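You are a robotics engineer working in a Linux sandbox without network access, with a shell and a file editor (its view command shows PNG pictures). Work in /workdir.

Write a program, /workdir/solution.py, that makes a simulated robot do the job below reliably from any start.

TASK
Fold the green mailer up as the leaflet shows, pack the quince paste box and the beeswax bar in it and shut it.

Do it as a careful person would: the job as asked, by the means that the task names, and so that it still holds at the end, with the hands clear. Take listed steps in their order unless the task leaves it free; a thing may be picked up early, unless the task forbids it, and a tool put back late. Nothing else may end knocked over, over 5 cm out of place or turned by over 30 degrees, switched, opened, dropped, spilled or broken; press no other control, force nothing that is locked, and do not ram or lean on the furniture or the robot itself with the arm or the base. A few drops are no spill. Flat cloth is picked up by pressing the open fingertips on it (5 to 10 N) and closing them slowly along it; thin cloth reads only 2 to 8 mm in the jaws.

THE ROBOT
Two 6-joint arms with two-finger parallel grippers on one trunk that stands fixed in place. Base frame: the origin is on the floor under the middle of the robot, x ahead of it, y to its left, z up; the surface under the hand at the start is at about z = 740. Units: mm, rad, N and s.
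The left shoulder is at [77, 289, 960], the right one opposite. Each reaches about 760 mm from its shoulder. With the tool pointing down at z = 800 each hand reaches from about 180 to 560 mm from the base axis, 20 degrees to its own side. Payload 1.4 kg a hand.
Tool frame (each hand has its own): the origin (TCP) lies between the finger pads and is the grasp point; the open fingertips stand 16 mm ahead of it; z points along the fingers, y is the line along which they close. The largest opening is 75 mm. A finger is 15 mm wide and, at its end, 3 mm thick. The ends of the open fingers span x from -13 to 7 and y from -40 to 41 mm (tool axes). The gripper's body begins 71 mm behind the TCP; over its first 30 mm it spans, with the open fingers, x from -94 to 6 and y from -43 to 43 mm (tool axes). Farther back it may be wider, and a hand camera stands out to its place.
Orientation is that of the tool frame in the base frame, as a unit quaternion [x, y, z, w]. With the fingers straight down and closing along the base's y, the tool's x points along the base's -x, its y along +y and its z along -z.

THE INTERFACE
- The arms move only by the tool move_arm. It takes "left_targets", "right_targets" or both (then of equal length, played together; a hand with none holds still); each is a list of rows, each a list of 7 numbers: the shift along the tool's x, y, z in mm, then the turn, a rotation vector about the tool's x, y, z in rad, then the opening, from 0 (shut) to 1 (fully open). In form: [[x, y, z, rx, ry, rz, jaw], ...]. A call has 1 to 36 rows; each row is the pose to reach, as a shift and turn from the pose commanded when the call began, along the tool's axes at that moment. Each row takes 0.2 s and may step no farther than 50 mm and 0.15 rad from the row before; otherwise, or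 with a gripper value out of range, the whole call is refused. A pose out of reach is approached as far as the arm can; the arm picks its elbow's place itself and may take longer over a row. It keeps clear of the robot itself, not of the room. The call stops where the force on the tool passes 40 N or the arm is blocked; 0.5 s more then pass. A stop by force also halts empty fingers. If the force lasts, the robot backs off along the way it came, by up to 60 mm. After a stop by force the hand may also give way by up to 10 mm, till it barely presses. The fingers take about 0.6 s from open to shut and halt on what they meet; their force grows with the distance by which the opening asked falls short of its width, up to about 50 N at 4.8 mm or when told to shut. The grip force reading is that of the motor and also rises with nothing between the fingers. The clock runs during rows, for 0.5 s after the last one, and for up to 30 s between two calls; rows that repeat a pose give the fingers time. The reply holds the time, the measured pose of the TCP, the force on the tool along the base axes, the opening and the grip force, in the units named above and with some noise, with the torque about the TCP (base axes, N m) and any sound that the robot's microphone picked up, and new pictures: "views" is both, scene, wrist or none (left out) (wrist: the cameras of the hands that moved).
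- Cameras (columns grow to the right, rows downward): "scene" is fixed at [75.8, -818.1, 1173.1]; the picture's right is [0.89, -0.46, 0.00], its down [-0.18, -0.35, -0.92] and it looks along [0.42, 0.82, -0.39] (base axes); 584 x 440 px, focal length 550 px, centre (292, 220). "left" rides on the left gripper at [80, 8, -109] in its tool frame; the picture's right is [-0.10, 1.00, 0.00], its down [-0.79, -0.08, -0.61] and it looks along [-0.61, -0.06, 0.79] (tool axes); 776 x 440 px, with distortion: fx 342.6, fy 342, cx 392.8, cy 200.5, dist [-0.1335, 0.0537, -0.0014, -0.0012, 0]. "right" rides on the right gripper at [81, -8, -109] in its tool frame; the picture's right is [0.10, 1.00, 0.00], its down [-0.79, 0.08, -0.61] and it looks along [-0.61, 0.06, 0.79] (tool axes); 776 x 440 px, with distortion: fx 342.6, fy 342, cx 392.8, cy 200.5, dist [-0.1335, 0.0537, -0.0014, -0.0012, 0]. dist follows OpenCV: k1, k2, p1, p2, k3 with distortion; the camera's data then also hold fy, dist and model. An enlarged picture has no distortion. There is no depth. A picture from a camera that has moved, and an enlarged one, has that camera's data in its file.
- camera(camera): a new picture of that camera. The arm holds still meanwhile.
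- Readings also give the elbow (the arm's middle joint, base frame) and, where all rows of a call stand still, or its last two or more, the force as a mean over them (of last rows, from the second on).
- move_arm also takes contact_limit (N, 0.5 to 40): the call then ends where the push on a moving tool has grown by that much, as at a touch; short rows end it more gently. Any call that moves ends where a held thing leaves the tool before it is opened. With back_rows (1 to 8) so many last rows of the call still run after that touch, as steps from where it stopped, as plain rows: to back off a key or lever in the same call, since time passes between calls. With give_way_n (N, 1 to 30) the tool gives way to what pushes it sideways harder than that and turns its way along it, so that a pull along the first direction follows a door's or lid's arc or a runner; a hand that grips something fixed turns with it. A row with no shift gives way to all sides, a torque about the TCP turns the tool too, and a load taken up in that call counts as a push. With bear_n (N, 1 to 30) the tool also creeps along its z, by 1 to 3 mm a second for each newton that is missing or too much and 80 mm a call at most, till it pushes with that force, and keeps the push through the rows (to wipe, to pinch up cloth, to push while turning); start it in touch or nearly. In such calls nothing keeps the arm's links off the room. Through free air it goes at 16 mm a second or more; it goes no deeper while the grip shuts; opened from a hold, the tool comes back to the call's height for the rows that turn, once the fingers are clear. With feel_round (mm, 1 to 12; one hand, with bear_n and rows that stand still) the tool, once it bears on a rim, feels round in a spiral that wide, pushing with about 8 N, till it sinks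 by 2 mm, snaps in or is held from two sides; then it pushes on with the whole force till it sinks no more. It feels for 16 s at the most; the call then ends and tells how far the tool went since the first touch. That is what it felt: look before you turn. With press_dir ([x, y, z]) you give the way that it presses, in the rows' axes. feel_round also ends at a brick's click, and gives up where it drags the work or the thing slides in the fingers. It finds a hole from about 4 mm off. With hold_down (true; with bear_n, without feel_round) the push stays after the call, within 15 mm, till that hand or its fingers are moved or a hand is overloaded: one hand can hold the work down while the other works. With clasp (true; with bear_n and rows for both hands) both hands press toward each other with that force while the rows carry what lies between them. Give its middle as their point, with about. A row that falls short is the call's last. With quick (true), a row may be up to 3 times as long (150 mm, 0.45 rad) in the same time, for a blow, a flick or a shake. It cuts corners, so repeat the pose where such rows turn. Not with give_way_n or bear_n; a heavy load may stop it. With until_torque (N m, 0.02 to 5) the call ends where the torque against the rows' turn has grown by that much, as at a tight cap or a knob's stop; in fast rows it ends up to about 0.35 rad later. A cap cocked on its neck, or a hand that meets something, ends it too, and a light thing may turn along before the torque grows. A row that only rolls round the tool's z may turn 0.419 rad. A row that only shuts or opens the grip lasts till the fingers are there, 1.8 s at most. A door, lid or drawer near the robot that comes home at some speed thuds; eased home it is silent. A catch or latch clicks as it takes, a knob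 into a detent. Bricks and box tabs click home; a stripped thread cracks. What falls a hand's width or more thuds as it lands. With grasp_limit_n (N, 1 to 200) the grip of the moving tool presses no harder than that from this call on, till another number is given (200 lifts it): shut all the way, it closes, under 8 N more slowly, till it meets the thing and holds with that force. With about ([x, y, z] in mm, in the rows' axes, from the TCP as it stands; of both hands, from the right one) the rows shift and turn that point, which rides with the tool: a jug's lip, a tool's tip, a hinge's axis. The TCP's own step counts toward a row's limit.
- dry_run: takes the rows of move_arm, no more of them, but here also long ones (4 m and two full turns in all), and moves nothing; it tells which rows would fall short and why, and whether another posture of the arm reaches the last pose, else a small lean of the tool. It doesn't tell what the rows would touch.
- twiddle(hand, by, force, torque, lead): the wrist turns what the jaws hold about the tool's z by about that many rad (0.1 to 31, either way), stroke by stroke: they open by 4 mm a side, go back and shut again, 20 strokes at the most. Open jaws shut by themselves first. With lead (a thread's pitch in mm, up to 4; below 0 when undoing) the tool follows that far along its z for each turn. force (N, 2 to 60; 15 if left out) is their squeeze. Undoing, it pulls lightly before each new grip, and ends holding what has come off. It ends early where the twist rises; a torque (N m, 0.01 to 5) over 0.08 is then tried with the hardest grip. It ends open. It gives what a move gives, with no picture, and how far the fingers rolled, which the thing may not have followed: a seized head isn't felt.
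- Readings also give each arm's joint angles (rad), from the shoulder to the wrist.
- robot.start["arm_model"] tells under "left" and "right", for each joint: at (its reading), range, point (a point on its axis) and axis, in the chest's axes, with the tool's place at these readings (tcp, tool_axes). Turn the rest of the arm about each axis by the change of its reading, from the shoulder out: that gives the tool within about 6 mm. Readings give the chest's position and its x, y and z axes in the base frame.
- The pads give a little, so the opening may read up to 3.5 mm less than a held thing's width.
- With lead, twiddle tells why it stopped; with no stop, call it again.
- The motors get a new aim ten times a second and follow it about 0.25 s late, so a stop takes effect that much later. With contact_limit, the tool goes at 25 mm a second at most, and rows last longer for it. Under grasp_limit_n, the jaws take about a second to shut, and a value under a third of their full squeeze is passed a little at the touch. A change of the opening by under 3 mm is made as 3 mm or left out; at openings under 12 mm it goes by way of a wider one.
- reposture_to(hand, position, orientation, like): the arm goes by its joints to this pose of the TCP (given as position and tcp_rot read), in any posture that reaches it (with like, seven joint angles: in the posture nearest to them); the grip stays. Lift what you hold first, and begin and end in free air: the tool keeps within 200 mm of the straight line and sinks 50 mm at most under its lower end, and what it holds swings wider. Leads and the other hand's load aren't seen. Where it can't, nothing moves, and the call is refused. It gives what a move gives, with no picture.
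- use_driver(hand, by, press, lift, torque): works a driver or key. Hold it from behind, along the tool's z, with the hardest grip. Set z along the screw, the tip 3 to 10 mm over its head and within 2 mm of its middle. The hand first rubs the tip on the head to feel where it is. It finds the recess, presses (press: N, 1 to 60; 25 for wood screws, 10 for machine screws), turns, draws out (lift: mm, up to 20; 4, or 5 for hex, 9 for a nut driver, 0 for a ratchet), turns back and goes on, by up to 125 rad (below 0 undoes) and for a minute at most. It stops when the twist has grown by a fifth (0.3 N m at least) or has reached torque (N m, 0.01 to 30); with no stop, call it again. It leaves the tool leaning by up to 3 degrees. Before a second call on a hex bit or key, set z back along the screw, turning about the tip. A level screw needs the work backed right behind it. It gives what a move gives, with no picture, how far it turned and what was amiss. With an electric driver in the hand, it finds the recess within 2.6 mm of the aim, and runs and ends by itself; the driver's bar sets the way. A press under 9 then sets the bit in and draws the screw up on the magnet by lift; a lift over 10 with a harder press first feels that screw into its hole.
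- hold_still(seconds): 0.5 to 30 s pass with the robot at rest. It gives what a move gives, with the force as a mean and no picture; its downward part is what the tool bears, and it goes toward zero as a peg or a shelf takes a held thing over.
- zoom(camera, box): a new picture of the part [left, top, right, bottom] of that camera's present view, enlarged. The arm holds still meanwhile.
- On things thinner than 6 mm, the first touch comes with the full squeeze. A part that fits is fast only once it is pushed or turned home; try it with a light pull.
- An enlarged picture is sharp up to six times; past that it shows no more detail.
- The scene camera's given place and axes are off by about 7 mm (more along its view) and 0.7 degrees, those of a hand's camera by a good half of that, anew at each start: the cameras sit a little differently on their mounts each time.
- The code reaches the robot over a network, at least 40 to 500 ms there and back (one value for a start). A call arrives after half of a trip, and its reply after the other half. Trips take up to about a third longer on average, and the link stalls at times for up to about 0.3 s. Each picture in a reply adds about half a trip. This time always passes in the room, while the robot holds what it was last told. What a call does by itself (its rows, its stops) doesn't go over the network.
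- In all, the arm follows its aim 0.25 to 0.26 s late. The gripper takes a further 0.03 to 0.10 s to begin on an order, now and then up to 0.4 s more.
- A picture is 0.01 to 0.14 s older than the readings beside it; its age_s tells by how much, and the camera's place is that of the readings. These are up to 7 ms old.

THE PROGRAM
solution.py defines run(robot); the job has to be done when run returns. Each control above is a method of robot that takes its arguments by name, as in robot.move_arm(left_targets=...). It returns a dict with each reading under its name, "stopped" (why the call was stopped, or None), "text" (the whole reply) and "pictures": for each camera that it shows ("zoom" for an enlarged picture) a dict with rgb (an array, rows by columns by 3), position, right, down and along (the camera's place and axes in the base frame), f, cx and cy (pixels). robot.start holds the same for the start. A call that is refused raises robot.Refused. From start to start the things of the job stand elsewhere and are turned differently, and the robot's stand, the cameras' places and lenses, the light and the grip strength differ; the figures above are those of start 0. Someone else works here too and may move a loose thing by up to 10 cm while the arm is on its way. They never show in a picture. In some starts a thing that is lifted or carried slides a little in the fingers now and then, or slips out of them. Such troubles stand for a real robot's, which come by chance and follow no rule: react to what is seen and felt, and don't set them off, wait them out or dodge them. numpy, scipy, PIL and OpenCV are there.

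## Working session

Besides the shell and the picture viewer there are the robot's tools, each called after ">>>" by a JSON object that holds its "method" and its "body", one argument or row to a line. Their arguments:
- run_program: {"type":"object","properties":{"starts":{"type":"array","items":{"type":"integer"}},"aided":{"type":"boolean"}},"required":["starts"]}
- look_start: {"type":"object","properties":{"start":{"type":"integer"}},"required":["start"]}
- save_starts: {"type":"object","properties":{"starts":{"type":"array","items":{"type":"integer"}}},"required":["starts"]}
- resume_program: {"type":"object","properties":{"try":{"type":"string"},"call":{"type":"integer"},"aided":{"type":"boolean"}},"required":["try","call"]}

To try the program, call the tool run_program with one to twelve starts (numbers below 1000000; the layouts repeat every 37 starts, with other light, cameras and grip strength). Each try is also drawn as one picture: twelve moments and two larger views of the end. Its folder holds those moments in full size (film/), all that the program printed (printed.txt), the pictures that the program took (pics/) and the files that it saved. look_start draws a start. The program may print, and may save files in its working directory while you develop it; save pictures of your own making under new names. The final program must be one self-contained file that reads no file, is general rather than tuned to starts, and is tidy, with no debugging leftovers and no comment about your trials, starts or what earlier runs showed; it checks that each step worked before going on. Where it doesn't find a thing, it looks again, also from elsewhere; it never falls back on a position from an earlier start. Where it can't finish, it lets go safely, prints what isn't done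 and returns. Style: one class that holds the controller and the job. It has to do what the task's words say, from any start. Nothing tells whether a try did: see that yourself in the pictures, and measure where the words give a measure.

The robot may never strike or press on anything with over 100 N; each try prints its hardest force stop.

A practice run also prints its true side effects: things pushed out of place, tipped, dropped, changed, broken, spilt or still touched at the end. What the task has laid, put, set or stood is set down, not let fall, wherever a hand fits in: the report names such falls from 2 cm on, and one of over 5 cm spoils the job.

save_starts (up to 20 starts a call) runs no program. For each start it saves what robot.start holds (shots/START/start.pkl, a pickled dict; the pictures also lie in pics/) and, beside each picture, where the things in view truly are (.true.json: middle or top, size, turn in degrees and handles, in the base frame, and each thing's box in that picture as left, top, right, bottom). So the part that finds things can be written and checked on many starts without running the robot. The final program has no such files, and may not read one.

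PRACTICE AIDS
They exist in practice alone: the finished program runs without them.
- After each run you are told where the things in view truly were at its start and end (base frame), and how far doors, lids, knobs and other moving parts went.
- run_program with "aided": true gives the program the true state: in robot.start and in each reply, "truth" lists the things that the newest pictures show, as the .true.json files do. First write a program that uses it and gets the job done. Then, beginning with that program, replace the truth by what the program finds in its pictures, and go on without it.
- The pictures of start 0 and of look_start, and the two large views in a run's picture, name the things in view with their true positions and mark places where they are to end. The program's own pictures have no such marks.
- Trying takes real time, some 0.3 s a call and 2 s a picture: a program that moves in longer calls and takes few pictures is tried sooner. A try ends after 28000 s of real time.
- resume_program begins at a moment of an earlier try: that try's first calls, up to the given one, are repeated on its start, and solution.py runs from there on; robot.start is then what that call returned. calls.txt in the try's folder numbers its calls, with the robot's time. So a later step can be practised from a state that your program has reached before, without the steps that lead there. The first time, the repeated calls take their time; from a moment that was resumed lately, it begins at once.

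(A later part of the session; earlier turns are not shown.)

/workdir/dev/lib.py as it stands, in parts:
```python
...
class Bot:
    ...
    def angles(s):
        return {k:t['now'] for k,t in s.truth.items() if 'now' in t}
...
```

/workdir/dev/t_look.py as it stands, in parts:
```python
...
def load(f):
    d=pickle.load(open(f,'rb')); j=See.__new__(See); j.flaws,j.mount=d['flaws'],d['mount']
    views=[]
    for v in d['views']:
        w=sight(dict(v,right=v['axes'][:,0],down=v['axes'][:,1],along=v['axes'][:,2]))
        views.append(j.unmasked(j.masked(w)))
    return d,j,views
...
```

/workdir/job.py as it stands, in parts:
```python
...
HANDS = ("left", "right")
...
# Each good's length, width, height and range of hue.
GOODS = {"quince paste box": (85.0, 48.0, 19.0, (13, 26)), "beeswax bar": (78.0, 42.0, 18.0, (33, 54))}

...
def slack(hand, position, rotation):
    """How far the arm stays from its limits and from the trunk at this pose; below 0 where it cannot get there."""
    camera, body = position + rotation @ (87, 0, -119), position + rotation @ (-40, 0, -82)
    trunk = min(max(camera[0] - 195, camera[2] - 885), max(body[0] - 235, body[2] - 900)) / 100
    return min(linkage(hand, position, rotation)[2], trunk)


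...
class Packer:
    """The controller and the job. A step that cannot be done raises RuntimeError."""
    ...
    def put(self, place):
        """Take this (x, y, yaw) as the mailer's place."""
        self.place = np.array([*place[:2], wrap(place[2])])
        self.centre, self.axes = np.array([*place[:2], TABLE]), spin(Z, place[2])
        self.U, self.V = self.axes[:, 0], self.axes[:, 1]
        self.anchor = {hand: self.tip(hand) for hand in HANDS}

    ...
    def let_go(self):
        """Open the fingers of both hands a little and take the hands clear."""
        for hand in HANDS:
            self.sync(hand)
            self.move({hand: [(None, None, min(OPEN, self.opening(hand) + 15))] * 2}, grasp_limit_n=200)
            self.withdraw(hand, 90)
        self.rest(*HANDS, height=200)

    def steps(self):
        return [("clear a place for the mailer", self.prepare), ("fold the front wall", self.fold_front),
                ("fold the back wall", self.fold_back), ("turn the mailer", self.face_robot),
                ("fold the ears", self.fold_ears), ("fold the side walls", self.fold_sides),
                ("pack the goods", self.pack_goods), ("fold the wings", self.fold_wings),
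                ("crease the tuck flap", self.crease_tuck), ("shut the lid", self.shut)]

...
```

```bash
cd /workdir; sed -n 420,900p job.py
```

```text
            hulls = [cv2.convexHull(cast(view, cv2.convexHull(pixels), floor + z)) for z in (0, height)]
            area, foot = cv2.intersectConvexConvex(*hulls)
            if area > 0.3 * length * width:
                middle, size, yaw = cv2.minAreaRect(foot)
                misfit = abs(max(size) - length) + abs(min(size) - width)
                if misfit < 35 and 150 < middle[0] < 760 and abs(middle[1]) < 620:
                    found.append((misfit, np.array([*middle, TABLE + floor]), yaw + 90 * (size[0] < size[1])))
    return min(found, key=lambda good: good[0], default=None)


class Packer:
    """The controller and the job. A step that cannot be done raises RuntimeError."""

    def __init__(self, robot):
        self.robot = robot
        self.state = robot.start
        self.flaws = {hand: np.zeros(len(FLAW_SPREAD)) for hand in HANDS}
        self.mount = {hand: np.zeros(len(MOUNT_SPREAD)) for hand in HANDS}
        self.aim = {hand: self.pose(hand) for hand in HANDS}
        self.jaw = {hand: min(OPEN, self.state[hand + "_opening"]) for hand in HANDS}
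        self.pressing = {}
        self.anchor = {}
        self.clicks = 0
        self.place = self.home = self.centre = self.axes = self.U = self.V = None
        self.angles = {}
        self.parked = {}

    # ------------------------------------------------------------ moving

    def reading(self, hand):
        return (np.array(self.state[hand + "_position"], float),
                Rotation.from_quat(self.state[hand + "_tcp_rot"]).as_matrix())

    def pose(self, hand):
        """Where the tool truly is."""
        position, rotation = self.reading(hand)
        turn, shift = arm_error(hand, position, rotation, self.flaws[hand])
        return position + shift, turn @ rotation

    def as_read(self, hand, position, rotation):
        """What the arm reads when its tool truly is at this pose."""
        read = position, rotation
        for _ in range(2):
            turn, shift = arm_error(hand, *read, self.flaws[hand])
            read = position - shift, turn.T @ rotation
        return read

    def tip(self, hand, facing=None, aimed=False):
        position, rotation = self.aim[hand] if aimed else self.pose(hand)
        return position - tip_at(np.zeros(3), rotation, self.jaw[hand], facing)[0]

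    def opening(self, hand):
        return self.state[hand + "_opening"]

    def sync(self, *hands):
        """Count further moves from where these hands are."""
        for hand in hands:
            self.aim[hand] = self.pose(hand)

    def cut_up(self, ways, step):
        """Each hand's way as poses that are at most a step and a small turn apart; None keeps a value."""
        poses = {hand: [(*self.aim[hand], self.jaw[hand])] for hand in ways}
        for i in range(max(map(len, ways.values()))):
            legs, count = {}, 1
            for hand, way in ways.items():
                start, given = poses[hand][-1], (*way[min(i, len(way) - 1)], None, None)
                position, rotation, jaw = (old if new is None else new for old, new in zip(start, given))
                by, twist = position - start[0], Rotation.from_matrix(start[1].T @ rotation).as_rotvec(degrees=True)
                count = max(count, int(np.ceil(max(np.linalg.norm(by) / step, np.linalg.norm(twist) / 7.7))))
                legs[hand] = start, by, twist, jaw
            for hand, (start, by, twist, jaw) in legs.items():
                poses[hand] += [(start[0] + by * t, start[1] @ spin(twist, t), jaw)
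                                for t in np.arange(1, count + 1) / count]
        return {hand: way[1:] for hand, way in poses.items()}

    def play(self, poses, press, options):
        """One call of move_arm; tells whether it ran to its end."""
        for hand, way in poses.items():
            origin, axes = self.as_read(hand, *self.aim[hand])
            rows = []
            for position, rotation, jaw in way:
                position, rotation = self.as_read(hand, position, rotation)
                turn = Rotation.from_matrix(axes.T @ rotation).as_rotvec()
                rows.append(np.r_[(position - origin) @ axes, turn, np.clip(jaw / OPEN, 0, 1)].tolist())
            options[hand + "_targets"] = rows
            if "bear_n" in options:
                options["press_dir"] = (press @ axes).tolist()
        try:
            self.state = self.robot.move_arm(views="none", **options)
        except self.robot.Refused:
            return False
        self.clicks += self.state["text"].count("click")
        for hand, way in poses.items():
            self.aim[hand], self.jaw[hand] = way[-1][:2], way[-1][2]
            self.pressing.pop(hand, None)
        if self.state["stopped"] or "out of reach" in self.state["text"]:
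            self.sync(*poses)
            for hand in list(self.pressing) if self.state["stopped"] else ():
                self.sync(hand)
                self.lean_on(hand, *self.pressing[hand])
            return False
        for hand in poses if "bear_n" in options else ():
            crept = (self.aim[hand][0] - self.pose(hand)[0])[2] + options["bear_n"] / STIFFNESS
            self.aim[hand] = (self.aim[hand][0] - press * crept / press[2], self.aim[hand][1])
        return True

    def move(self, ways, step=40.0, press=-Z, **options):
        """Lead one or both hands through poses; with bear_n they press along `press` meanwhile."""
        poses = self.cut_up(ways, step)
        return all(self.play({hand: way[first:first + 36] for hand, way in poses.items()}, press, options)
                   for first in range(0, max(map(len, poses.values())), 36))

    def shift(self, hand, by, **options):
        return self.move({hand: [(self.aim[hand][0] + by,)]}, **options)

    def stay(self, hands, rows, **options):
        return self.move({hand: [(None,)] * rows for hand in hands}, **options)

    def wait(self, seconds):
        self.state = self.robot.hold_still(seconds=seconds)

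    def travel(self, goals, height):
        """Up to this height over the table, across and down to each hand's pose."""
        ways = {}
        for hand, (position, rotation, jaw) in goals.items():
            up, over = (np.r_[point[:2], max(point[2], TABLE + height)] for point in (self.aim[hand][0], position))
            ways[hand] = [(up,), (over, rotation, jaw), (position,), (position,), (position,)]
        self.move(ways, step=46)
        self.sync(*goals)

    def rest(self, *hands, height=140.0):
        self.travel({hand: (np.array([340, 330 * SIDE[hand], 900.0]), tilted(X, 10), OPEN) for hand in hands}, height)

    def withdraw(self, hand, by):
        self.sync(hand)
        self.shift(hand, -self.aim[hand][1][:, 2] * by, step=20)

    def unload(self, *hands, rise=50.0):
        """Take the sideways strain out of pressing hands, then lift them."""
        self.move({hand: [(np.r_[self.pose(hand)[0][:2], self.aim[hand][0][2]],), (self.pose(hand)[0] + Z * rise,)]
                   for hand in hands})
        self.sync(*hands)

    def land(self, hand, point, tool, jaw=0.0, facing=None, force=4.0, height=60.0):
        """Set a fingertip down on a point, by touch."""
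        self.travel({hand: tip_at(point + Z * 30, tool, jaw, facing)}, height)
        self.move({hand: [tip_at(point + Z * 5, tool, jaw, facing)]})
        self.stay([hand], 5, bear_n=force)

    def lean_on(self, hand, force, way=None):
        """Press in stages, by default partly along the fingers, and leave the hand pressing."""
        way = unit(self.aim[hand][1][:, 2] - Z) if way is None else way
        self.pressing.pop(hand, None)
        for attempt in range(3):
            if all(self.stay([hand], 3, press=way, bear_n=part * force, hold_down=True) for part in (0.5, 0.85, 1)):
                self.pressing[hand] = force, way
                break
        self.anchor[hand] = self.tip(hand)

    def trace(self, hand, path, holder=None, facing=None, limit=40.0, step=20.0):
        """Lead a fingertip through (point, tool, opening), making up for its arm's give and for the holder's drift."""
        for point, tool, jaw in path:
            lag = 1.1 * (self.tip(hand, facing, aimed=True) - self.tip(hand, facing))
            lag *= min(1, limit / max(np.linalg.norm(lag), 1))
            drift = (self.tip(holder) - self.anchor[holder]) * (1, 1, 0) if holder else 0
            self.move({hand: [tip_at(point + drift + lag, tool, jaw, facing)]}, step=step)

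    # ------------------------------------------------------------ looking

    def put(self, place):
        """Take this (x, y, yaw) as the mailer's place."""
        self.place = np.array([*place[:2], wrap(place[2])])
        self.centre, self.axes = np.array([*place[:2], TABLE]), spin(Z, place[2])
        self.U, self.V = self.axes[:, 0], self.axes[:, 1]
        self.anchor = {hand: self.tip(hand) for hand in HANDS}

    def spot(self, u, v, z=0.0):
        return self.centre + self.axes @ (u, v, z)

    def local(self, point):
        return (point - self.centre) @ self.axes

    def height_of(self, panel, u, v):
        """How high over the table a point of the flat mailer now is."""
        return carried(folded(self.place, self.angles), [list(NET).index(panel)], [(u, v, 0)])[0, 2] - TABLE

    def at_home(self, leeway=1.0):
        """Whether the mailer lies where both hands can work on it."""
        off = self.place - self.home
        return np.linalg.norm(off[:2]) < 18 * leeway and abs(wrap(off[2])) < 6 * leeway

    def snap(self, hand):
        """A new view from a hand's camera, with both hands' readings."""
        return dict(sight(self.robot.camera(camera=hand)["pictures"][hand]), hand=hand, tool=self.reading(hand),
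                    grippers=[(h, self.reading(h), self.opening(h)) for h in HANDS])

    def true_view(self, view):
        return corrected(view, self.mount[view["hand"]], self.flaws[view["hand"]])

    def masked(self, view):
        """The view with the grippers blanked out, and with coarse votes for and against the mailer."""
        true, hidden = self.true_view(view), np.zeros(view["green"].shape, "u1")
        for hand, (position, rotation), jaw in view["grippers"]:
            turn, shift = arm_error(hand, position, rotation, self.flaws[hand])
            for s in (1, -1):
                finger = (np.vstack([FINGER[::-1], FINGER_ROOT]) + Y * jaw / 2) * (1, s, 1)
                for part in (finger[:7], np.vstack([finger[:2], finger[6:]]), BODY):
                    fill_hull(hidden, project(true, position + shift + part @ (turn @ rotation).T))
        green = np.where(cv2.dilate(hidden, np.ones((7, 7))), np.nan, view["green"])
        votes = np.float32(np.nan_to_num(1.3 * green - 0.3 - 0.7 * view["wood"]))
        return dict(view, green=green, votes=cv2.resize(votes, None, fx=0.25, fy=0.25, interpolation=cv2.INTER_AREA))

    def view(self, hand):
        return self.true_view(self.masked(self.snap(hand)))

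    def spread_out(self, x, y, apart, height, lean, tilt):
        """Hold both hands, open, at either side of a point."""
        self.travel({hand: tip_at((x, y + apart * SIDE[hand], TABLE + height), leaning(-Y * SIDE[hand], lean, tilt), OPEN)
                     for hand in HANDS}, 110)
        self.stay(HANDS, 1)

    def recognise(self, views, *doubted):
        """Update the mailer's place and creases from these views; tells whether it was recognised."""
        free = list(dict.fromkeys([name for name in ("front", "back", "lid") if name in self.angles] + list(doubted)))
        fit = fit_mailer(views, self.place, self.angles, free, doubted, 12)
        if fit[0] < 0.7:
            wide = fit_mailer(views, self.place, self.angles, free, doubted, 55)
            fit = wide if wide[0] > fit[0] + 0.08 else fit
        if fit[0] > 0.5:
            self.put(fit[1])
            self.angles.update(fit[2])
        return fit[0] > 0.5

    def look(self, hands, *doubted):
        """Recognise the mailer from where these hands are, or else with the first of them drawn back for a moment."""
        views = [self.view(hand) for hand in hands]
        if self.recognise(views, *doubted):
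            return True
        position, rotation = self.aim[hands[0]]
        self.move({hands[0]: [(position - rotation[:, 2] * 60,)] * 3})
        farther = self.view(hands[0])
        self.move({hands[0]: [(position,)] * 2})
        return self.recognise([farther] + views[1:], *doubted)

    def survey(self, *doubted):
        """Recognise the mailer with both hands clear of it; gives the views."""
        for nearer, apart, height, lean, tilt in ((75, 240, 150, 22, 0), (95, 200, 190, 12, -5), (50, 320, 120, 40, 0)):
            self.spread_out(max(self.centre[0] - nearer, 320), self.centre[1] / 2, apart, height, lean, tilt)
            views = [self.view(hand) for hand in HANDS]
            if self.recognise(views, *doubted):
                return views
        raise RuntimeError("the mailer cannot be made out")

    def fit_arms(self, shots):
        """Fit the cameras' mounts to the fingers, then both arms' flaws to the flat mailer; gives the two worst shares."""
        fingers = []
        for hand in HANDS:
            own = [view for view in shots if view["hand"] == hand]
            view = dict(own[0], **{k: np.max([shot[k] for shot in own], 0) for k in ("green", "excess")})
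            tool = view["tool"][1][None], view["tool"][0][None]
            self.mount[hand], found = fit_edges(lambda x: ([corrected(view, x)], tool), finger_outline,
                                                MOUNT_SPREAD, (30, 20, 10, 5, 4, 4))
            fingers.append(share(found[0]))
        self.flaws = {hand: np.zeros(len(FLAW_SPREAD)) for hand in HANDS}
        start = search_blank([self.true_view(view) for view in shots])
        views = [self.masked(view) for view in shots]

        def model(x):
            flaws = dict(zip(HANDS, x[3:].reshape(2, -1)))
            return [corrected(v, self.mount[v["hand"]], flaws[v["hand"]]) for v in views], folded(start + x[:3], {})

        x, found = fit_edges(model, mailer_outline, np.r_[20, 20, 6, FLAW_SPREAD, FLAW_SPREAD], (50, 40, 25, 15, 8, 4, 4))
        self.flaws = dict(zip(HANDS, x[3:].reshape(2, -1)))
        self.put(start + x[:3])
        self.sync(*HANDS)
        return min(fingers), min((share(own) for own in found if len(own) > 70), default=0)

    def calibrate(self):
        """Find the flat mailer, and use it as a target to measure how far the cameras and arms are off their readings.

        Gives the views, and whether the mailer lay well enough under both hands."""
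        for attempt in range(3):
            self.spread_out(315, 0, 140, 200, 0, -12)
            shots = [self.snap(hand) for hand in HANDS]
            self.put(search_blank(shots))
            middle = np.clip(self.spot(0, 60)[1], -100, 100)
            for x, *posture in ((400, 115, 125, 8, 8), (400, 130, 105, 48, 12), (425, 105, 135, 15, 26)):
                self.spread_out(x, middle, *posture)
                shots += [self.snap(hand) for hand in HANDS]
            fingers, mailer = self.fit_arms(shots)
            if mailer > 0.45:
                return [self.true_view(view) for view in shots], fingers > 0.65 and mailer > 0.6
        raise RuntimeError("the flat mailer cannot be made out")

    # ------------------------------------------------------------ the goods

    def find_good(self, name, views=()):
        """A good's place and yaw: from these views, else from new ones along the table, else from the scene camera."""
        seen = spot_good(views, name)
        for x, apart, tilt in ((320, 330, -12), (380, 450, 0), (335, 220, 0), (300, 420, -20)):
            if not seen:
                self.spread_out(x, 0, apart, 190, 0, tilt)
                seen = spot_good([self.view(hand) for hand in HANDS], name)
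        seen = seen or spot_good([sight(self.robot.camera(camera="scene")["pictures"]["scene"])], name)
        if not seen:
            raise RuntimeError(f"the {name} is nowhere to be seen")
        return seen[1:]

    @staticmethod
    def easiest_grip(hand, point, yaw, tilts):
        """The easiest grip across a good: its ease, the fingertips' place, the tool and the way the tool heads."""
        grips = []
        for ahead in (spin(Z, yaw)[:, 0], -spin(Z, yaw)[:, 0]):
            for tilt in tilts:
                for lean in (0, 7, -7):
                    tool = spin(ahead, lean) @ tilted(ahead, tilt)
                    grip = point + Z * (4 + 7 * sin(abs(tilt)) + 24 * sin(abs(lean))) - ahead * tilt / 4.5
                    room = min(slack(hand, tip_at(grip + Z * z, tool)[0], tool) for z in (0, 45))
                    grips.append((min(room, 0.3) - abs(lean) / 50 - abs(tilt - 15) / 500, grip, tool, ahead))
        return max(grips, key=lambda grip: grip[0])

    def draw_in(self, hand, point, name):
        """Press on a good that lies too far out to be gripped, and slide it nearer."""
        out = unit((point - (60, 300 * SIDE[hand], 0)) * (1, 1, 0))
        self.land(hand, point + Z * (GOODS[name][2] + 4), tilted(out, 36), height=90)
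        self.shift(hand, -out * 150, step=15, bear_n=5)
        self.unload(hand)

    def holds(self, hand, name):
        return abs(self.opening(hand) - GOODS[name][1] - 1) < 7

    def take(self, name, point, yaw, tilts):
        """Grip a good across its width and lift it a little; gives the hand, and the good's middle and heading before."""
        for attempt in range(8):
            hand = HANDS[int(point[1] < 0)]
            ease, grip, tool, ahead = self.easiest_grip(hand, point, yaw, tilts)
            seen = None
            if ease < -0.12:
                self.draw_in(hand, point, name)
            else:
                self.travel({hand: tip_at(grip + Z * 50, tool, OPEN)}, 110)
                seen = spot_good([self.view(hand)], name)
            if not seen:
                point, yaw = self.find_good(name)
                continue
            shift, turn = seen[1] - point, wrap(2 * (seen[2] - yaw)) / 2
            misfit, point, yaw = seen
            if misfit > 10 + 2 * attempt or np.linalg.norm(shift) > 25 or abs(turn) > 15:
                continue
            self.trace(hand, [(grip + shift + Z * z, spin(Z, turn) @ tool, OPEN) for z in (32, 0)])
            self.move({hand: [(None, None, 0)]}, grasp_limit_n=20)
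            self.shift(hand, Z * 16)
            if self.holds(hand, name):
                return hand, point, spin(Z, turn) @ ahead
            self.move({hand: [(self.aim[hand][0] - Z * 12,)] + [(None, None, OPEN)] * 3}, grasp_limit_n=200)
            self.withdraw(hand, 60)
        raise RuntimeError(f"the {name} cannot be gripped")

    def set_down(self, hand, name):
        """Lower a good till it stands, open the fingers and lift them; tells whether the good was still in them."""
        held = self.holds(hand, name)
        if held:
            self.stay([hand], 5, bear_n=3)
        self.move({hand: [(self.pose(hand)[0], None, GOODS[name][1] + 14)]}, grasp_limit_n=200)
        self.move({hand: [(self.aim[hand][0] + Z * 25,), (self.aim[hand][0] + Z * 70 - X * 15,)]})
        self.sync(hand)
        return held

    def park(self, name, views):
        """Put a good out of the mailer's way, pointing away from the robot."""
        for attempt in range(4):
            hand, point, ahead = self.take(name, *self.find_good(name, views), (0, 10, 20, 30, 40, -10))
            taken = any(place[1] * SIDE[hand] > 0 for place, _ in self.parked.values())
            goal = np.array([self.home[0] + 70 - 110 * taken, 460 * SIDE[hand], TABLE])
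            turn = spin(Z, -np.degrees(np.arctan2(ahead[1], ahead[0])))
            position, tool = self.aim[hand]
            position = goal + turn @ (position - point)
            self.move({hand: [(position + Z * 2, turn @ tool), (position - Z * 10,)]}, step=30)
            if self.set_down(hand, name):
                self.parked[name] = goal, 0.0
                return
            views = ()
        raise RuntimeError(f"the {name} keeps slipping")

    # ------------------------------------------------------------ placing the mailer

    def drag_way(self):
        """Places (middle, rotation) on the flat mailer's way home, which keep it from sweeping farther out."""
        def farthest(middle, yaw):
            return middle[0] + ((OUTLINE - (0, 55)) @ spin(Z, yaw)[0, :2]).max()

        start, goal = self.spot(0, 55), np.r_[self.home[:2], TABLE] + spin(Z, self.home[2]) @ (0, 55, 0)
        turn = wrap(self.home[2] - self.place[2])
        limit = max(farthest(start, self.place[2]), farthest(goal, self.home[2])) + 5
        part = min(1.25, 55 / max(abs(turn), 1))
        way = []
        for t in np.linspace(0, part, 1 + int(max(abs(turn) * part / 5, np.linalg.norm(goal - start) * part / 15, 2))):
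            middle, yaw = start + (goal - start) * t, self.place[2] + turn * t
            way.append((middle - X * max(0, farthest(middle, yaw) - limit - 60 * max(0, t - 1)), spin(Z, yaw)))
        return way

    def drag(self):
        """Slide the flat mailer homeward with both hands pressing on it, far apart and within their reach."""
        def inside(points):
            return np.array([cv2.pointPolygonTest(OUTLINE.astype("f"), (u, v), True) for u, v, _ in points])

        way = self.drag_way()
        grid = np.array([(u, v, CARD) for u in range(-210, 211, 15) for v in range(-100, 281, 15)
                         if not (70 < abs(u) < 112 and abs(v) < 60 or abs(u) > 80 and 45 < abs(v) < 77)], float)
        tracks = np.array([middle + (grid - (0, 55, 0)) @ rotation.T for middle, rotation in way])
        slid = grid + 0.3 * (tracks[-1] - tracks[0]) @ way[len(way) // 2][1]
        tracks = tracks[:, (inside(grid) > 20) & (inside(slid) > 12)]
        too_near = np.maximum(0, np.clip(way[0][0][0] - 50, 325, 365) - tracks[..., 0].min(0))
        cost = [np.maximum(0, np.hypot(tracks[..., 0] - 60, tracks[..., 1] - 300 * SIDE[hand]).max(0) - 500) + 2 * too_near
                for hand in HANDS]
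        gap = (tracks[:, :, None, 1] - tracks[:, None, :, 1]).min(0)
        total = cost[0][:, None] + cost[1] + np.maximum(0, 170 - gap) - 0.1 * np.minimum(gap, 260)
        paths = {hand: tracks[:, i] + Z * 4 for hand, i in zip(HANDS, np.unravel_index(total.argmin(), total.shape))}
        tool = tilted(X, 10)
        self.travel({hand: tip_at(path[0] + Z * 30, tool) for hand, path in paths.items()}, 70)
        self.move({hand: [tip_at(path[0], tool)] for hand, path in paths.items()})
        self.stay(HANDS, 5, bear_n=8)
        for hand, path in paths.items():
            path[:, 2] = self.tip(hand, aimed=True)[2]
            paths[hand] = [*path[1:], path[-1] + unit(path[-1] - path[-2]) * (32, 20, 0)]
        self.move({hand: [tip_at(point, tool) for point in path] for hand, path in paths.items()}, bear_n=8)
        self.unload(*HANDS)

    def lay_out(self):
        """Bring the flat mailer home, with its lid to one side."""
        for attempt in range(8):
            self.spread_out(318 + 25 * (attempt % 2), np.clip(self.spot(0, 60)[1], -60, 60), 135, 195, 0, -11)
            views = [self.view(hand) for hand in HANDS]
            self.put(search_blank(views))
            if self.recognise(views):
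                if self.at_home():
                    return
                self.drag()
        raise RuntimeError("the flat mailer cannot be slid into reach")

    def prepare(self):
        views, sure = self.calibrate()
        self.home = np.array([np.clip(self.spot(0, 60)[0], 365, 420), 0, 180 * (abs(self.place[2]) > 90)])
        for name in GOODS:
            self.park(name, views)
        self.lay_out()
        if not sure:
            self.calibrate()

    def lid_hand_first(self):
        """The hand on the lid's side of the mailer, and the other one."""
        return HANDS if self.V[1] > 0 else HANDS[::-1]

    def swing_home(self):
        """Pinch the front wall and carry the mailer home, just clear of the table."""
        hand, other = self.lid_hand_first()
        u, over_lid = -30 * SIDE[hand], 280 if abs(self.V[1]) > 0.4 else 120
        self.rest(other, height=over_lid - 20)
        self.travel({hand: tip_at(self.spot(u, -61, 85), tilted(self.U * SIDE[hand], 25), 50)}, over_lid)
        before = self.centre
        self.look([hand, other])
        if np.linalg.norm(self.centre - before) < 20:
            self.trace(hand, [(self.spot(u, -61, z), tilted(self.U * SIDE[hand], 10), 50) for z in (70, 36)])
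            self.move({hand: [(None, None, 0)]})
        if 1 < self.opening(hand) < 6:
            by, turn = np.r_[self.home[:2], TABLE] - self.centre, wrap(self.home[2] - self.place[2])
            held, tool = self.tip(hand) - self.centre, self.pose(hand)[1]
            self.trace(hand, [(self.centre + by * t * t - X * 15 * sin(180 * t) + spin(Z, turn * t) @ held + Z * 3 * (t < 1),
                               spin(Z, turn * t) @ tool, 0) for t in (0.05, 0.3, 0.55, 0.8, 0.98, 1)], step=25)
            self.put(self.home)
        self.move({hand: [(None, None, 50)]})
        self.withdraw(hand, 60)

    def bring_home(self):
        for attempt in range(5):
            if self.at_home():
                return
            self.swing_home()
            self.survey()
        raise RuntimeError("the mailer cannot be turned to face the robot")
```

```bash
cd /workdir; sed -n 900,1369p job.py
```

```text
    def face_robot(self):
        self.home = np.array([np.clip(self.centre[0] + 15, 410, 425), 0, -90])
        self.bring_home()

    def side_pose(self, s):
        """A pose from which a hand sees its side of the mailer."""
        return tip_at(self.spot(205 * s, -50, 100), leaning(-s * self.U, 32, 0))

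    def side_look(self, s, *doubted):
        hand = HANDS[s > 0]
        self.move({hand: [self.side_pose(s)] * 3})
        self.sync(hand)
        return self.look([hand], *doubted)

    def steady(self, s, force, u=52.0, floor=CARD):
        """Have the hand of the other side press down inside the mailer; gives the free hand and that holder."""
        worker, holder = HANDS[::-s]
        for attempt in range(3):
            tool = leaning(s * self.U, 8, 19)
            self.travel({holder: tip_at(self.spot(-u * s, -18, 90), tool), worker: self.side_pose(s)}, 110)
            if self.look([worker, holder]) and self.at_home(1.8):
                self.land(holder, self.spot(-u * s, -14, floor), leaning(s * self.U, 8, 19), height=40)
                self.lean_on(holder, force)
                return worker, holder
            self.survey()
            self.bring_home()
        raise RuntimeError("the mailer does not stay in reach")

    # ------------------------------------------------------------ front and back walls

    def pry(self, hand, edge, toward, preload, path, height=60.0):
        """Push a fingertip against the edge of a flat flap and lift the flap by friction, along (ahead, up) points."""
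        self.land(hand, edge - toward * 11, leaning(toward, 10, 0), 60, toward, height=height)
        start = self.tip(hand, toward, aimed=True)
        push = [tip_at(start + toward * (11 + preload) * t, leaning(toward, 10 + preload / 3.6 * t, 0), 60, toward)
                for t in np.linspace(0.1, 1, 10) ** 1.5]
        self.move({hand: push}, step=7, bear_n=3)
        start = self.aim[hand][0]
        self.move({hand: [(start + toward * ahead + Z * (up + 5),) for ahead, up in path]}, step=5)
        self.move({hand: [(self.pose(hand)[0] - toward * (25 + path[-1][0]),)]}, step=20)
        self.sync(hand)

    def scoop(self, hand, by):
        """Slide a fingertip along the table, under an edge that stands a little off it, and raise it."""
        self.shift(hand, by, step=3, bear_n=2)
        self.shift(hand, Z * 11)

    def push_front(self, u, hand, holder):
        """Get under the front wall and push it far over, as card springs back."""
        self.land(hand, self.spot(u, -137), leaning(self.V, 32, 0), 38, self.V, height=30)
        floor = self.local(self.tip(hand, self.V))[2]
        self.scoop(hand, self.V * 42)
        path = []
        for a, jaw in zip((14, 30, 48, 68, 90, 110, 126, 138, 146, 149), [38] * 9 + [0]):
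            r, lean = np.interp(a, (14, 42, 72), (60, 56, 47)), np.interp(a, (14, 42, 90, 146), (36, 45, 30, 40))
            point = self.spot(u, -59 - r * cos(a) - 2 * sin(a), floor + r * sin(a) - 4 * min(0, cos(a)))
            path.append((point, leaning(self.V, lean, a / 20), jaw))
        self.trace(hand, path, holder, self.V, step=12)

    def fold_front(self):
        """Fold the front wall over, and leave one hand on it."""
        holder, hand = self.lid_hand_first()
        u, ears = -28 * np.sign(self.U[0]), [("front ear", s) for s in (1, -1)]
        for attempt in range(5):
            self.travel({holder: tip_at(self.spot(u, 27, 70), leaning(-self.V, 20, 12)),
                         hand: tip_at(self.spot(u, -150, 80), leaning(self.V, 10, 0), 60, self.V)}, 90)
            if not (self.look([hand, holder], "front") and self.at_home(1.8)):
                self.lay_out()
                continue
            self.land(holder, self.spot(u, 27, CARD), leaning(-self.V, 20, 12), height=40)
            self.lean_on(holder, 28)
            if self.angles["front"] < 10:
                self.pry(hand, self.spot(u, -124), self.V, 66 + 3 * attempt, [(0, 0), (0, 24), (3, 30)])
                self.angles["front"] = 6
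                self.look([hand], "front")
            self.push_front(u, hand, holder)
            self.withdraw(holder, 70)
            self.angles.update(dict.fromkeys(ears, -35), front=149)
            if self.look([holder], "front", *ears) and self.angles["front"] > 130:
                self.shift(hand, -Z * np.clip(0.8 * (150 - self.angles["front"]), 0, 10))
                return
            self.withdraw(hand, 100)
            self.angles = {}
        raise RuntimeError("the front wall does not come up")

    def get_under_back(self, u, hand, holder):
        """Lift the lid by its far edge, slide down its outside and get under the back wall; tells whether it lifted."""
        self.pry(hand, self.spot(u, 297), -self.V, 42, [(0, 0), (0, 45), (12, 90), (42, 133)], height=90)
        self.angles["lid"] = 10
        if not self.look([hand], "lid", "tuck") or self.height_of("tuck", u, 297) < 10:
            return False
        tool = leaning(-self.V, 48, 5)
        self.move({hand: [tip_at(self.spot(u, v, z), tool) for v, z in ((335, 90), (325, 14))]})
        self.sync(hand)
        self.trace(hand, [(self.spot(u, v, z), tool, 0) for v, z in (
            (318, 9), (275, 9), (262, 60), (215, 118), (172, 128), (152, 70), (141, 25), (136, 7))], holder)
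        self.stay([hand], 3, bear_n=2.5)
        self.scoop(hand, -self.V * 27)
        return True

    def fold_back(self):
        """Fold the back wall over while the other hand holds the front wall down, then let both spring up."""
        hand, holder = self.lid_hand_first()
        u, most = self.local(self.tip(holder))[0], 154
        for attempt in range(5):
            if self.angles.get("back", 0) < 30 and not self.get_under_back(u, hand, holder):
                continue
            arc = [(self.spot(u, 59 + 52 * cos(a) + 4.5 * sin(a), 1.5 + 52 * sin(a) - 3 * cos(a)),
                    leaning(-self.V, np.interp(a, (60, 146), (48, 38)), 5), 0)
                   for a in (20, 40, 62, 85, 105, 122, 135, 146, most, most)]
            self.trace(hand, arc, holder)
            self.wait(14)
            away = [tip_at(self.spot(u, v, z), arc[0][1]) for v, z in ((130, 45), (200, 70), (200, 70))]
            self.move({hand: [tip_at(*point) for point in arc[6:1:-1]] + away}, step=17)
            self.sync(hand)
            self.angles.update({("back ear", s): -20 for s in (1, -1)}, back=88, lid=-4, tuck=0)
            if self.look([hand, holder], "back") and self.angles["back"] > 84 - attempt:
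                break
            most += 3 * (self.angles["back"] > 70)
        else:
            raise RuntimeError("the back wall does not stay up")
        self.withdraw(holder, 110)
        self.angles.update({("front ear", s): -22 for s in (1, -1)}, front=90)
        if self.look([holder, hand], "front") and self.angles["front"] < 70:
            raise RuntimeError("the front wall does not stay up")

    # ------------------------------------------------------------ ears

    def fold_ear(self, s, end, hand, holder):
        """Sweep an ear of the back (end 1) or front (end -1) wall round, nearly flat against that wall."""
        inward, path = -s * self.U, []
        for a in (-58, -20, 20, 60, 95, 125, 145, 152 + 4 * end):
            if end < 0:
                swing = np.interp(a, (-20, 70, 150), (-55, 0, 5))
                tool = leaning(inward, np.interp(a, (0, 90), (25, 33)), np.interp(a, (20, 90, 150), (0, 12, 5)))
            else:
                swing = np.interp(a, (-20, 60, 135), (0, -40, -68))
                tool = leaning(inward, np.interp(a, (30, 100), (50, 44)), 0)
            r = np.interp(a, (-55, 0), (48, 36))
            path.append((self.spot(s * (95 + r * cos(a)), end * (61 - r * sin(a)), 22), spin(Z, s * swing) @ tool, 0))
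        around = [tip_at(self.spot(190 * s, v, z), path[0][1]) for v, z in ((0, 55), (108 * end, 40))]
        self.move({hand: around + [tip_at(*path[0])]})
        self.trace(hand, path[1:], holder, limit=22)
        self.wait(2)
        out = tip_at(self.spot(175 * s, 10 * end, 45), path[2][1])
        self.move({hand: [tip_at(*point) for point in path[-3:2:-1]] + [out]}, step=25)
        self.angles[EARS[end], s] = 88

    def fold_ears(self):
        for s in (1, -1):
            hand, holder = self.steady(s, 24)
            for attempt in range(3):
                for end, ear in EARS.items():
                    if self.angles[ear, s] < 55:
                        self.fold_ear(s, end, hand, holder)
                self.side_look(s, *((ear, s) for ear in EARS.values()))
                if all(self.angles[ear, s] >= 55 for ear in EARS.values()):
                    break
            else:
                raise RuntimeError("an ear does not stay in")
            if s > 0:
                self.withdraw(holder, 85)

    def stand_up(self, s, end, hand, holder):
        """Pinch an ear and swing its wall upright, till the ear stands on the base."""
        tool, grip = leaning(-s * self.U, 5, 20), self.spot(96 * s, 38 * end, 42)
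        self.travel({hand: tip_at(grip + Z * 45, tool, 40)}, 90)
        self.trace(hand, [(grip + Z * z, tool, 40) for z in (35, 0)], holder)
        self.move({hand: [(None, None, 0)]}, grasp_limit_n=15)
        start = self.tip(hand, aimed=True)
        if self.opening(hand) > 1:
            self.move({hand: [tip_at(start - self.V * end * 20 * t, spin(self.U, 16 * end * t) @ tool)
                              for t in (0.2, 0.4, 0.6, 0.8, 1, 1, 1, 1)]}, bear_n=7)
        self.move({hand: [(self.pose(hand)[0], None, 40)] * 2}, grasp_limit_n=200)
        self.withdraw(hand, 55)

    def square_walls(self, s, hand, holder, least):
        """Stand up the walls that lean out to under this angle: their ears would be in the side wall's way."""
        for limit in (least, 85, 83):
            walls = [(end, wall) for end, wall in ((-1, "front"), (1, "back")) if self.angles[wall] < limit]
            for end, wall in walls:
                self.stand_up(s, end, hand, holder)
                self.angles[wall] = 88
            if walls:
                self.side_look(s)

    # ------------------------------------------------------------ side walls

    def raise_side(self, s, hand, holder):
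        """Lift a side flap and lay the fingers across its top; tells whether they rest on it."""
        inward = -s * self.U
        if self.height_of(("inner", s), 232 * s, 0) < 7:
            self.pry(hand, self.spot(232 * s, -14), inward, 40, [(0, 0), (2, 30), (12, 55), (26, 75)])
            self.angles["outer", s] = 8
            self.look([hand], ("outer", s), ("inner", s))
        self.land(hand, self.spot(246 * s, -14), leaning(inward, 45, 0), force=2.5, height=70)
        self.scoop(hand, inward * 36)
        path = [(self.spot(s * (98 + 105 * cos(a)), -14, 1 + 105 * sin(a)), leaning(inward, 45, a / 6), 0)
                for a in (15, 35, 55, 75)]
        path += [(self.spot(s * u, -12, z), leaning(inward, lean, 18), 0)
                 for u, z, lean in ((102, 100, 56), (90, 93, 66), (85, 84, 72), (85, 76, 72))]
        self.trace(hand, path, holder, limit=20)
        self.stay([hand], 4, bear_n=5)
        return self.local(self.tip(hand))[2] > 67

    def leave_ridge(self, s, hand):
        self.stay([hand], 8, bear_n=3)
        away = tip_at(self.spot(180 * s, -10, 135), leaning(-s * self.U, 42, 12))
        self.move({hand: [(self.pose(hand)[0] + Z * 60,), away]})
        self.sync(hand)

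    def crease_rim(self, s, hand, holder):
        """Press on the side wall's top while the other hand bends the inner wall down: the narrow rim takes the bend."""
        self.lean_on(hand, 22, -Z)
        path = [(self.spot(s * (92 - 48 * cos(a) - 2 * sin(a)), -8, 69 - 48 * sin(a) + 2 * cos(a)),
                 leaning(s * self.U, 30, 24), 0) for a in (-10, 20, 40, 55)]
        self.unload(holder, rise=85)
        self.move({holder: [tip_at(self.spot(u * s, -8, 112), path[0][1]) for u in (-10, 42)]})
        self.trace(holder, path, limit=15)
        self.wait(3)
        tool = leaning(s * self.U, 8, 19)
        self.move({holder: [tip_at(*path[2]), tip_at(self.spot(-10 * s, -12, 45), tool),
                            tip_at(self.spot(-54 * s, -14, 8), tool)]})
        self.stay([holder], 5, bear_n=4)
        self.lean_on(holder, 18)
        self.leave_ridge(s, hand)
        self.angles.update({("outer", s): 52, ("rim", s): 55, ("inner", s): 25})
        self.side_look(s, ("outer", s), ("inner", s))

    def roll_side(self, s, hand, holder):
        """Gather the side wall between the open fingers, pinch it shut and press its tabs down into their slots."""
        inward = -s * self.U
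        path = [(self.spot(s * u, -10, z), leaning(inward, lean, tilt), jaw) for u, z, lean, tilt, jaw in (
            (170, 80, 42, 12, 62), (133, 78, 42, 12, 62), (105, 85, 42, 12, 62), (76, 83, 42, 12, 62), (59, 76, 42, 12, 62),
            (53, 66, 42, 12, 62), (58, 47, 28, 15, 50), (67, 30, 14, 18, 38), (76, 22, 3, 18, 28))]
        self.move({hand: [tip_at(path[0][0] + Z * z, *path[0][1:], -inward) for z in (45, 0)]})
        self.trace(hand, path[1:], holder, -inward, limit=16, step=15)
        tool = leaning(inward, -7, 18)
        self.move({hand: [tip_at(self.spot(93 * s, -10, 20), tool, 22)]
                   + [tip_at(self.spot(97 * s, -10, z), tool) for z in (20, 21, 22, 22, 22)]})
        self.stay([hand], 4, grasp_limit_n=6)
        self.move({hand: [(self.pose(hand)[0], None, jaw) for jaw in (13, 16, 20, 30, 40)]}, grasp_limit_n=200)
        self.withdraw(hand, 70)
        self.move({hand: [tip_at(self.spot(u * s, -10, z), leaning(inward, 66, 18)) for u, z in ((100, 100), (85, 78))]})
        for force in (5, 12, 20):
            self.stay([hand], 5, bear_n=force, hold_down=True)
        self.leave_ridge(s, hand)

    def fold_side(self, s, hand, holder):
        """Raise a side wall and roll its inner wall over, till the tabs click and the wall stays."""
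        flap = [(name, s) for name in ("outer", "rim", "inner")]
        for attempt in range(4):
            if not self.raise_side(s, hand, holder):
                self.leave_ridge(s, hand)
                self.side_look(s, flap[0], flap[2])
                continue
            self.crease_rim(s, hand, holder)
            clicks = self.clicks
            for roll in range(2):
                self.roll_side(s, hand, holder)
                self.angles.update(zip(flap, (90, 93, 86)))
                self.side_look(s, flap[0])
                if self.clicks > clicks and self.angles[flap[0]] > 75:
                    self.angles[flap[0]] = 90
                    self.withdraw(holder, 85)
                    return
        raise RuntimeError("the tabs of a side wall do not lock")

    def fold_sides(self):
        self.square_walls(-1, *HANDS, 90)
        self.fold_side(-1, *HANDS)
        self.fold_side(1, *self.steady(1, 26))

    # ------------------------------------------------------------ packing

    def contains(self, name, views):
        """Whether these views show a good's colour inside the mailer."""
        for view in views:
            for pixels in patches(view, name):
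                u, v, _ = self.local(np.insert(cast(view, pixels, CARD + GOODS[name][2]), 2, 0, axis=1)).T
                if ((np.abs(u) < 88) & (np.abs(v) < 57)).sum() > 200:
                    return True
        return False

    def pack(self, name, u):
        """Set a good down in the mailer, at this distance from its middle."""
        point, yaw = self.parked[name]
        for attempt in range(4):
            hand, *_ = self.take(name, point, yaw, (27,))
            s, tool = -SIDE[hand], leaning(self.U, 0, 27)
            self.move({hand: [tip_at(self.spot(190 * s, -10, z), tool) for z in (22, 90)]}, step=30)
            if self.holds(hand, name):
                self.recognise([self.view(h) for h in HANDS])
                tool = leaning(self.U, 0, 27)
                self.trace(hand, [(self.spot(u, -6, 92), tool, 0)], step=25)
            if self.holds(hand, name):
                seen = spot_good([self.view(hand)], name, self.local(self.tip(hand))[2] - 7)
                offset = (seen[1] - self.tip(hand)) @ self.V if seen and seen[0] < 12 else 6
                self.trace(hand, [(self.spot(u, 3 - offset, z), tool, 0) for z in (85, 55, 17)], step=25)
            self.set_down(hand, name)
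            self.move({hand: [tip_at(self.spot(u, -35, 100), leaning(self.U, 0, 12), OPEN)] * 2})
            packed = self.contains(name, [self.view(hand)])
            self.rest(hand)
            if packed:
                return
            point, yaw = self.find_good(name)
        raise RuntimeError(f"the {name} does not get into the mailer")

    def pack_goods(self):
        self.survey()
        self.bring_home()
        for name, u in zip(GOODS, (-30, 30)):
            self.pack(name, u)

    # ------------------------------------------------------------ the lid

    def on_lid(self, lid, u, along, inside):
        """A point by the lid's angle, its distance along the lid from the hinge, and its distance off the inner face."""
        return self.spot(u, 59 - along * sin(lid) - inside * cos(lid), 66.5 + along * cos(lid) - inside * sin(lid))

    def on_tuck(self, lid, tuck, u, reach):
        """A point on the tuck flap's outside."""
        return self.on_lid(lid, u, 114.5 + reach * cos(tuck) + 2.2 * sin(tuck), reach * sin(tuck) - 2.2 * cos(tuck))

    def wing_tool(self, s, lid):
        up = Z * cos(lid) - self.V * sin(lid)
        return frame(-s * self.U * cos(35) - up * sin(35), up)

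    def clamp(self, s, lid, jaw=12.5):
        """Fingers round the lid and a wing that is folded back on it; the opening sets how far it will spring back."""
        return self.on_lid(lid, 56 * s, 74, max(1.5, jaw / 2 - 1.5)), self.wing_tool(s, lid), jaw

    def fold_wing(self, s, holder):
        """Sweep a wing round against the lid and keep both between the fingers."""
        hand = HANDS[s > 0]
        for attempt in range(3):
            tool = self.wing_tool(s, 2)
            path = [(self.on_lid(2, s * (87 + 38 * cos(a) + 2 * sin(a)), 72, 38 * sin(a) - 4 * cos(a)), tool, jaw)
                    for a, jaw in ((-50, 0), (-15, 0), (15, 15), (42, 38), (70, 48), (100, 48), (125, 44), (145, 36))]
            self.travel({hand: tip_at(self.on_lid(2, 190 * s, 85, -36 - 8 * attempt), tool)}, 160)
            self.trace(hand, path, holder, self.V, limit=20)
            self.move({hand: [tip_at(*self.clamp(s, 0, 0))] * 4})
            if self.opening(hand) > 4.6:
                self.move({hand: [tip_at(*self.clamp(s, 0))] * 2})
                self.angles["wing", s] = 160
                return
            self.leave_wing(s, 0)
            self.side_look(s, ("wing", s))
        raise RuntimeError("a wing of the lid does not fold")

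    def leave_wing(self, s, lid):
        hand = HANDS[s > 0]
        self.move({hand: [(self.pose(hand)[0], None, 20)] * 3})
        self.sync(hand)
        self.trace(hand, [(self.on_lid(lid, u * s, 80, inside), self.wing_tool(s, lid), jaw)
                          for u, inside, jaw in ((62, 24, 34), (85, 36, 46), (150, 36, 46))], None, self.V, limit=10)
        self.sync(hand)
        self.angles["wing", s] *= 0.6

    def fold_wings(self):
        self.steady(-1, 15, 30, CARD + GOODS["beeswax bar"][2])
        self.angles.update({("wing", s): 0 for s in (1, -1)})
        self.fold_wing(-1, "right")
        self.lean_on("left", 6, -Z)
        self.withdraw("right", 100)
        self.side_look(1)
        self.fold_wing(1, "left")
        self.leave_wing(-1, 0)

    def crease_tuck(self):
        """Bend the tuck flap while the right hand still holds the lid."""
        self.trace("right", [self.clamp(1, lid) for lid in (10, 22)], limit=10)
        self.stay(["right"], 5, bear_n=6)
        self.angles["lid"] = 22
        for attempt in range(3):
            self.side_look(-1, "lid", "tuck")
            if self.angles["tuck"] > 35:
                self.trace("right", [self.clamp(1, 12)], limit=10)
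                self.leave_wing(1, 12)
                self.angles["lid"] = 5
                return
            path = []
            for tuck in (-35, 0, 30, 55, 78, 95, 108, 108):
                tool = leaning(self.U, 22, np.interp(tuck, (48, 133), (12, 40)))
                path.append((self.on_tuck(22, tuck, -20, 46) + tool[:, 0] * 7 * np.clip((tuck - 78) / 20, -1, 1), tool, 0))
            self.travel({"left": tip_at(*path[0])}, 270)
            self.trace("left", path[1:], "right", limit=22)
            self.move({"left": [tip_at(*path[3]), tip_at(path[2][0] + Z * 30, path[2][1]),
                                tip_at(path[2][0] + Z * 30 - self.U * 150, path[2][1])]})
            self.angles["tuck"] = 50
        raise RuntimeError("the tuck flap does not take a crease")

    def astride(self, tilt):
        """A tool whose fingers stand before and behind the lid's front edge."""
        return spin(self.U, tilt) @ tilted(self.U, 25)

    def tuck_in(self):
        """With the right hand on a side wall, curl the tuck flap back, lead it down behind the front wall and press."""
        self.move({"right": [tip_at(self.spot(u, -5, z), leaning(-self.U, 66, 18)) for u, z in ((170, 105), (105, 90), (93, 76))]})
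        self.stay(["right"], 4, bear_n=5)
        self.lean_on("right", 18, -Z)
        self.side_look(-1, "lid", "tuck")
        lid, tuck = self.angles["lid"], self.angles["tuck"]
        steps = [(lid, tuck - 22, 14 - lid / 5, 75)]
        steps += [step for step in ((8, 55, 10, 75), (26, 60, 5, 75), (40, 70, 3, 75)) if step[0] >= min(lid, 40)]
        steps += [(44, 88, 3, 68), (45, 102, 6, 60), (45, 110, 9, 54), (45, 110, 9, 54)]
        path = [(self.on_tuck(lid, tuck, 10, 40), self.astride(tilt), jaw) for lid, tuck, tilt, jaw in steps]
        self.travel({"left": tip_at(path[0][0] + Z * 15, *path[0][1:], self.V)}, self.height_of("tuck", 0, 297) + 40)
        self.trace("left", path[:-4], "right", self.V, limit=22)
        self.trace("left", path[-4:], "right", self.V, limit=32)
        for v, z, tilt, facing, limit in ((-47, 95, 13, 1, 14), (-50, 82, 15, 1, 16), (-52, 72, 16, 1, 16),
                                          (-8, 87, 8, -1, 5), (-28, 89, 0, -1, 8)):
            self.trace("left", [(self.spot(10, v, z), self.astride(tilt), 54)], "right", facing * self.V, limit, 12)
        self.stay(["right"], 8, bear_n=3)
        position = self.pose("right")[0]
        self.move({"right": [(position + Z * 12,), (position + Z * 50 + self.U * 90,)]})
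        self.sync("right")
        self.stay(["left"], 10, bear_n=8)

    def shut(self):
        """Shut the lid, hold it till its crease has set, and see that it stays."""
        for attempt in range(5):
            if self.angles["lid"] < 68:
                self.tuck_in()
            else:
                self.land("left", self.spot(0, -32, self.height_of("lid", 0, 215) + 5), tilted(self.U, 15), height=130)
            self.stay(["left"], 10, bear_n=16)
            self.wait(12 + 4 * attempt)
            self.unload("left")
            self.wait(6)
            self.angles.update(lid=90, tuck=88)
            self.survey("lid", "tuck")
            if self.angles["lid"] + self.angles["back"] > 175:
                return
            self.bring_home()
        raise RuntimeError("the lid does not stay shut")

    # ------------------------------------------------------------ the job

    def let_go(self):
        """Open the fingers of both hands a little and take the hands clear."""
        for hand in HANDS:
            self.sync(hand)
            self.move({hand: [(None, None, min(OPEN, self.opening(hand) + 15))] * 2}, grasp_limit_n=200)
            self.withdraw(hand, 90)
        self.rest(*HANDS, height=200)

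    def steps(self):
        return [("clear a place for the mailer", self.prepare), ("fold the front wall", self.fold_front),
                ("fold the back wall", self.fold_back), ("turn the mailer", self.face_robot),
                ("fold the ears", self.fold_ears), ("fold the side walls", self.fold_sides),
                ("pack the goods", self.pack_goods), ("fold the wings", self.fold_wings),
                ("crease the tuck flap", self.crease_tuck), ("shut the lid", self.shut)]

    def work(self, steps):
        for number, (_, step) in enumerate(steps):
            try:
                step()
            except (RuntimeError, self.robot.Refused) as trouble:
                self.let_go()
                print(f"Stopped, as {trouble}. Not done: {', '.join(what for what, _ in steps[number:])}.")
                return
        self.rest(*HANDS)
        print("The mailer is folded, packed and shut.")


def run(robot):
    packer = Packer(robot)
    packer.work(packer.steps())
```

```bash
cd /workdir; cat > dev/t_fake.py <<'EOF'
import sys,pickle,numpy as np
sys.path.insert(0,'/workdir')
import job
from job import *
st=pickle.load(open('/workdir/shots/2/start.pkl','rb'))
class Fake:
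    class Refused(Exception): pass
    def __init__(s):
        s.start=dict(st); s.s=dict(st,stopped=None,text=''); s.n=0; s.rows=0; s.pics=0; s.grip=None; s.worst=[]
    def move_arm(s,**k):
        s.n+=1; s.s=dict(s.s,text='click')
        L=[len(k[h+'_targets']) for h in HANDS if h+'_targets' in k]; assert len(set(L))==1 and L[0]<=36,L; s.rows+=L[0]
        for h in HANDS:
            r=k.get(h+'_targets')
            if not r: continue
            r=np.array(r); assert np.isfinite(r).all()
            d=np.diff(np.vstack([np.zeros(7),r]),axis=0); R=Rotation.from_rotvec(np.vstack([np.zeros(3),r[:,3:6]]))
            assert np.linalg.norm(d[:,:3],axis=1).max()<50 and (R[:-1].inv()*R[1:]).magnitude().max()<0.15,(np.linalg.norm(d[:,:3],axis=1).max(),(R[:-1].inv()*R[1:]).magnitude().max())
            R0=Rotation.from_quat(s.s[h+'_tcp_rot']); p0=np.array(s.s[h+'_position'])
            m=min(slack(h,p0+R0.apply(x[:3]),(R0*Rotation.from_rotvec(x[3:6])).as_matrix()) for x in r)
            if m<-0.03:
                f=sys._getframe(); names=[]
                while f: names.append(f.f_code.co_name); f=f.f_back
                print('   slack',h,round(m,2),[n for n in names if n not in('move_arm','play','<genexpr>','move','<module>','work','run')])
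            s.s[h+'_position']=(p0+R0.apply(r[-1,:3])).tolist(); s.s[h+'_tcp_rot']=(R0*Rotation.from_rotvec(r[-1,3:6])).as_quat().tolist()
            s.s[h+'_opening']=max(r[-1,6]*75,5)
        return s.s
    def hold_still(s,seconds): s.rows+=seconds*5; return s.s
    def camera(s,camera): s.pics+=1; return dict(s.s,pictures=st['pictures'])
class T(Packer):
    def calibrate(s):
        s.put(s.P0); return [],True
    def recognise(s,views,*d):
        if getattr(s,'dragged',0): s.put(s.home); s.dragged=0
        if 'tuck' in d and 'wing' in str(s.angles): s.angles.setdefault('tuck',0)
        for k in d: s.angles.setdefault(k,0)
        if d==('lid','tuck') and s.angles['lid']==10: s.angles['lid']=20
        return True
    def drag(s): super().drag(); s.dragged=1
    def view(s,h): s.robot.pics+=1; return None
    def holds(s,h,n): return True
    def contains(s,*a): return True
    def raise_side(s,*a): super().raise_side(*a); return True
    def find_good(s,name,views=()): return G[name],20.
G={'quince paste box':np.array([400,250,740.]),'beeswax bar':np.array([420,-300,740.])}
cur=[None]
def sg(views,name,floor=0):
    return (1,cur[0] if cur[0] is not None else G[name],cur[1])
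job.spot_good=sg
_t=Packer.take
def take(s,name,point,yaw,tilts):
    cur[:]=[point,yaw]; return _t(s,name,point,yaw,tilts)
T.take=take
for P0 in ([420,-50,30],[400,30,150]):
    r=Fake(); j=T(r); j.P0=np.array(P0,float); job.search_blank=lambda v:j.place
    for what,f in j.steps():
        f(); print(what,r.n,'calls',round(r.rows*.2+r.n*.8),'s',r.pics,'pics')
    j.let_go()
EOF
python3 dev/t_fake.py 2>&1 | tail -80
```

```text
clear a place for the mailer 27 calls 44 s 6 pics
fold the front wall 57 calls 91 s 10 pics
fold the back wall 87 calls 158 s 15 pics
turn the mailer 102 calls 185 s 19 pics
fold the ears 155 calls 275 s 25 pics
fold the side walls 286 calls 496 s 34 pics
pack the goods 318 calls 549 s 46 pics
fold the wings 356 calls 606 s 49 pics
crease the tuck flap 375 calls 636 s 51 pics
shut the lid 402 calls 700 s 54 pics
clear a place for the mailer 27 calls 44 s 6 pics
fold the front wall 57 calls 91 s 10 pics
fold the back wall 87 calls 158 s 15 pics
turn the mailer 102 calls 184 s 19 pics
fold the ears 155 calls 275 s 25 pics
fold the side walls 286 calls 495 s 34 pics
pack the goods 318 calls 548 s 46 pics
fold the wings 356 calls 606 s 49 pics
crease the tuck flap 375 calls 635 s 51 pics
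shut the lid 402 calls 700 s 54 pics
```

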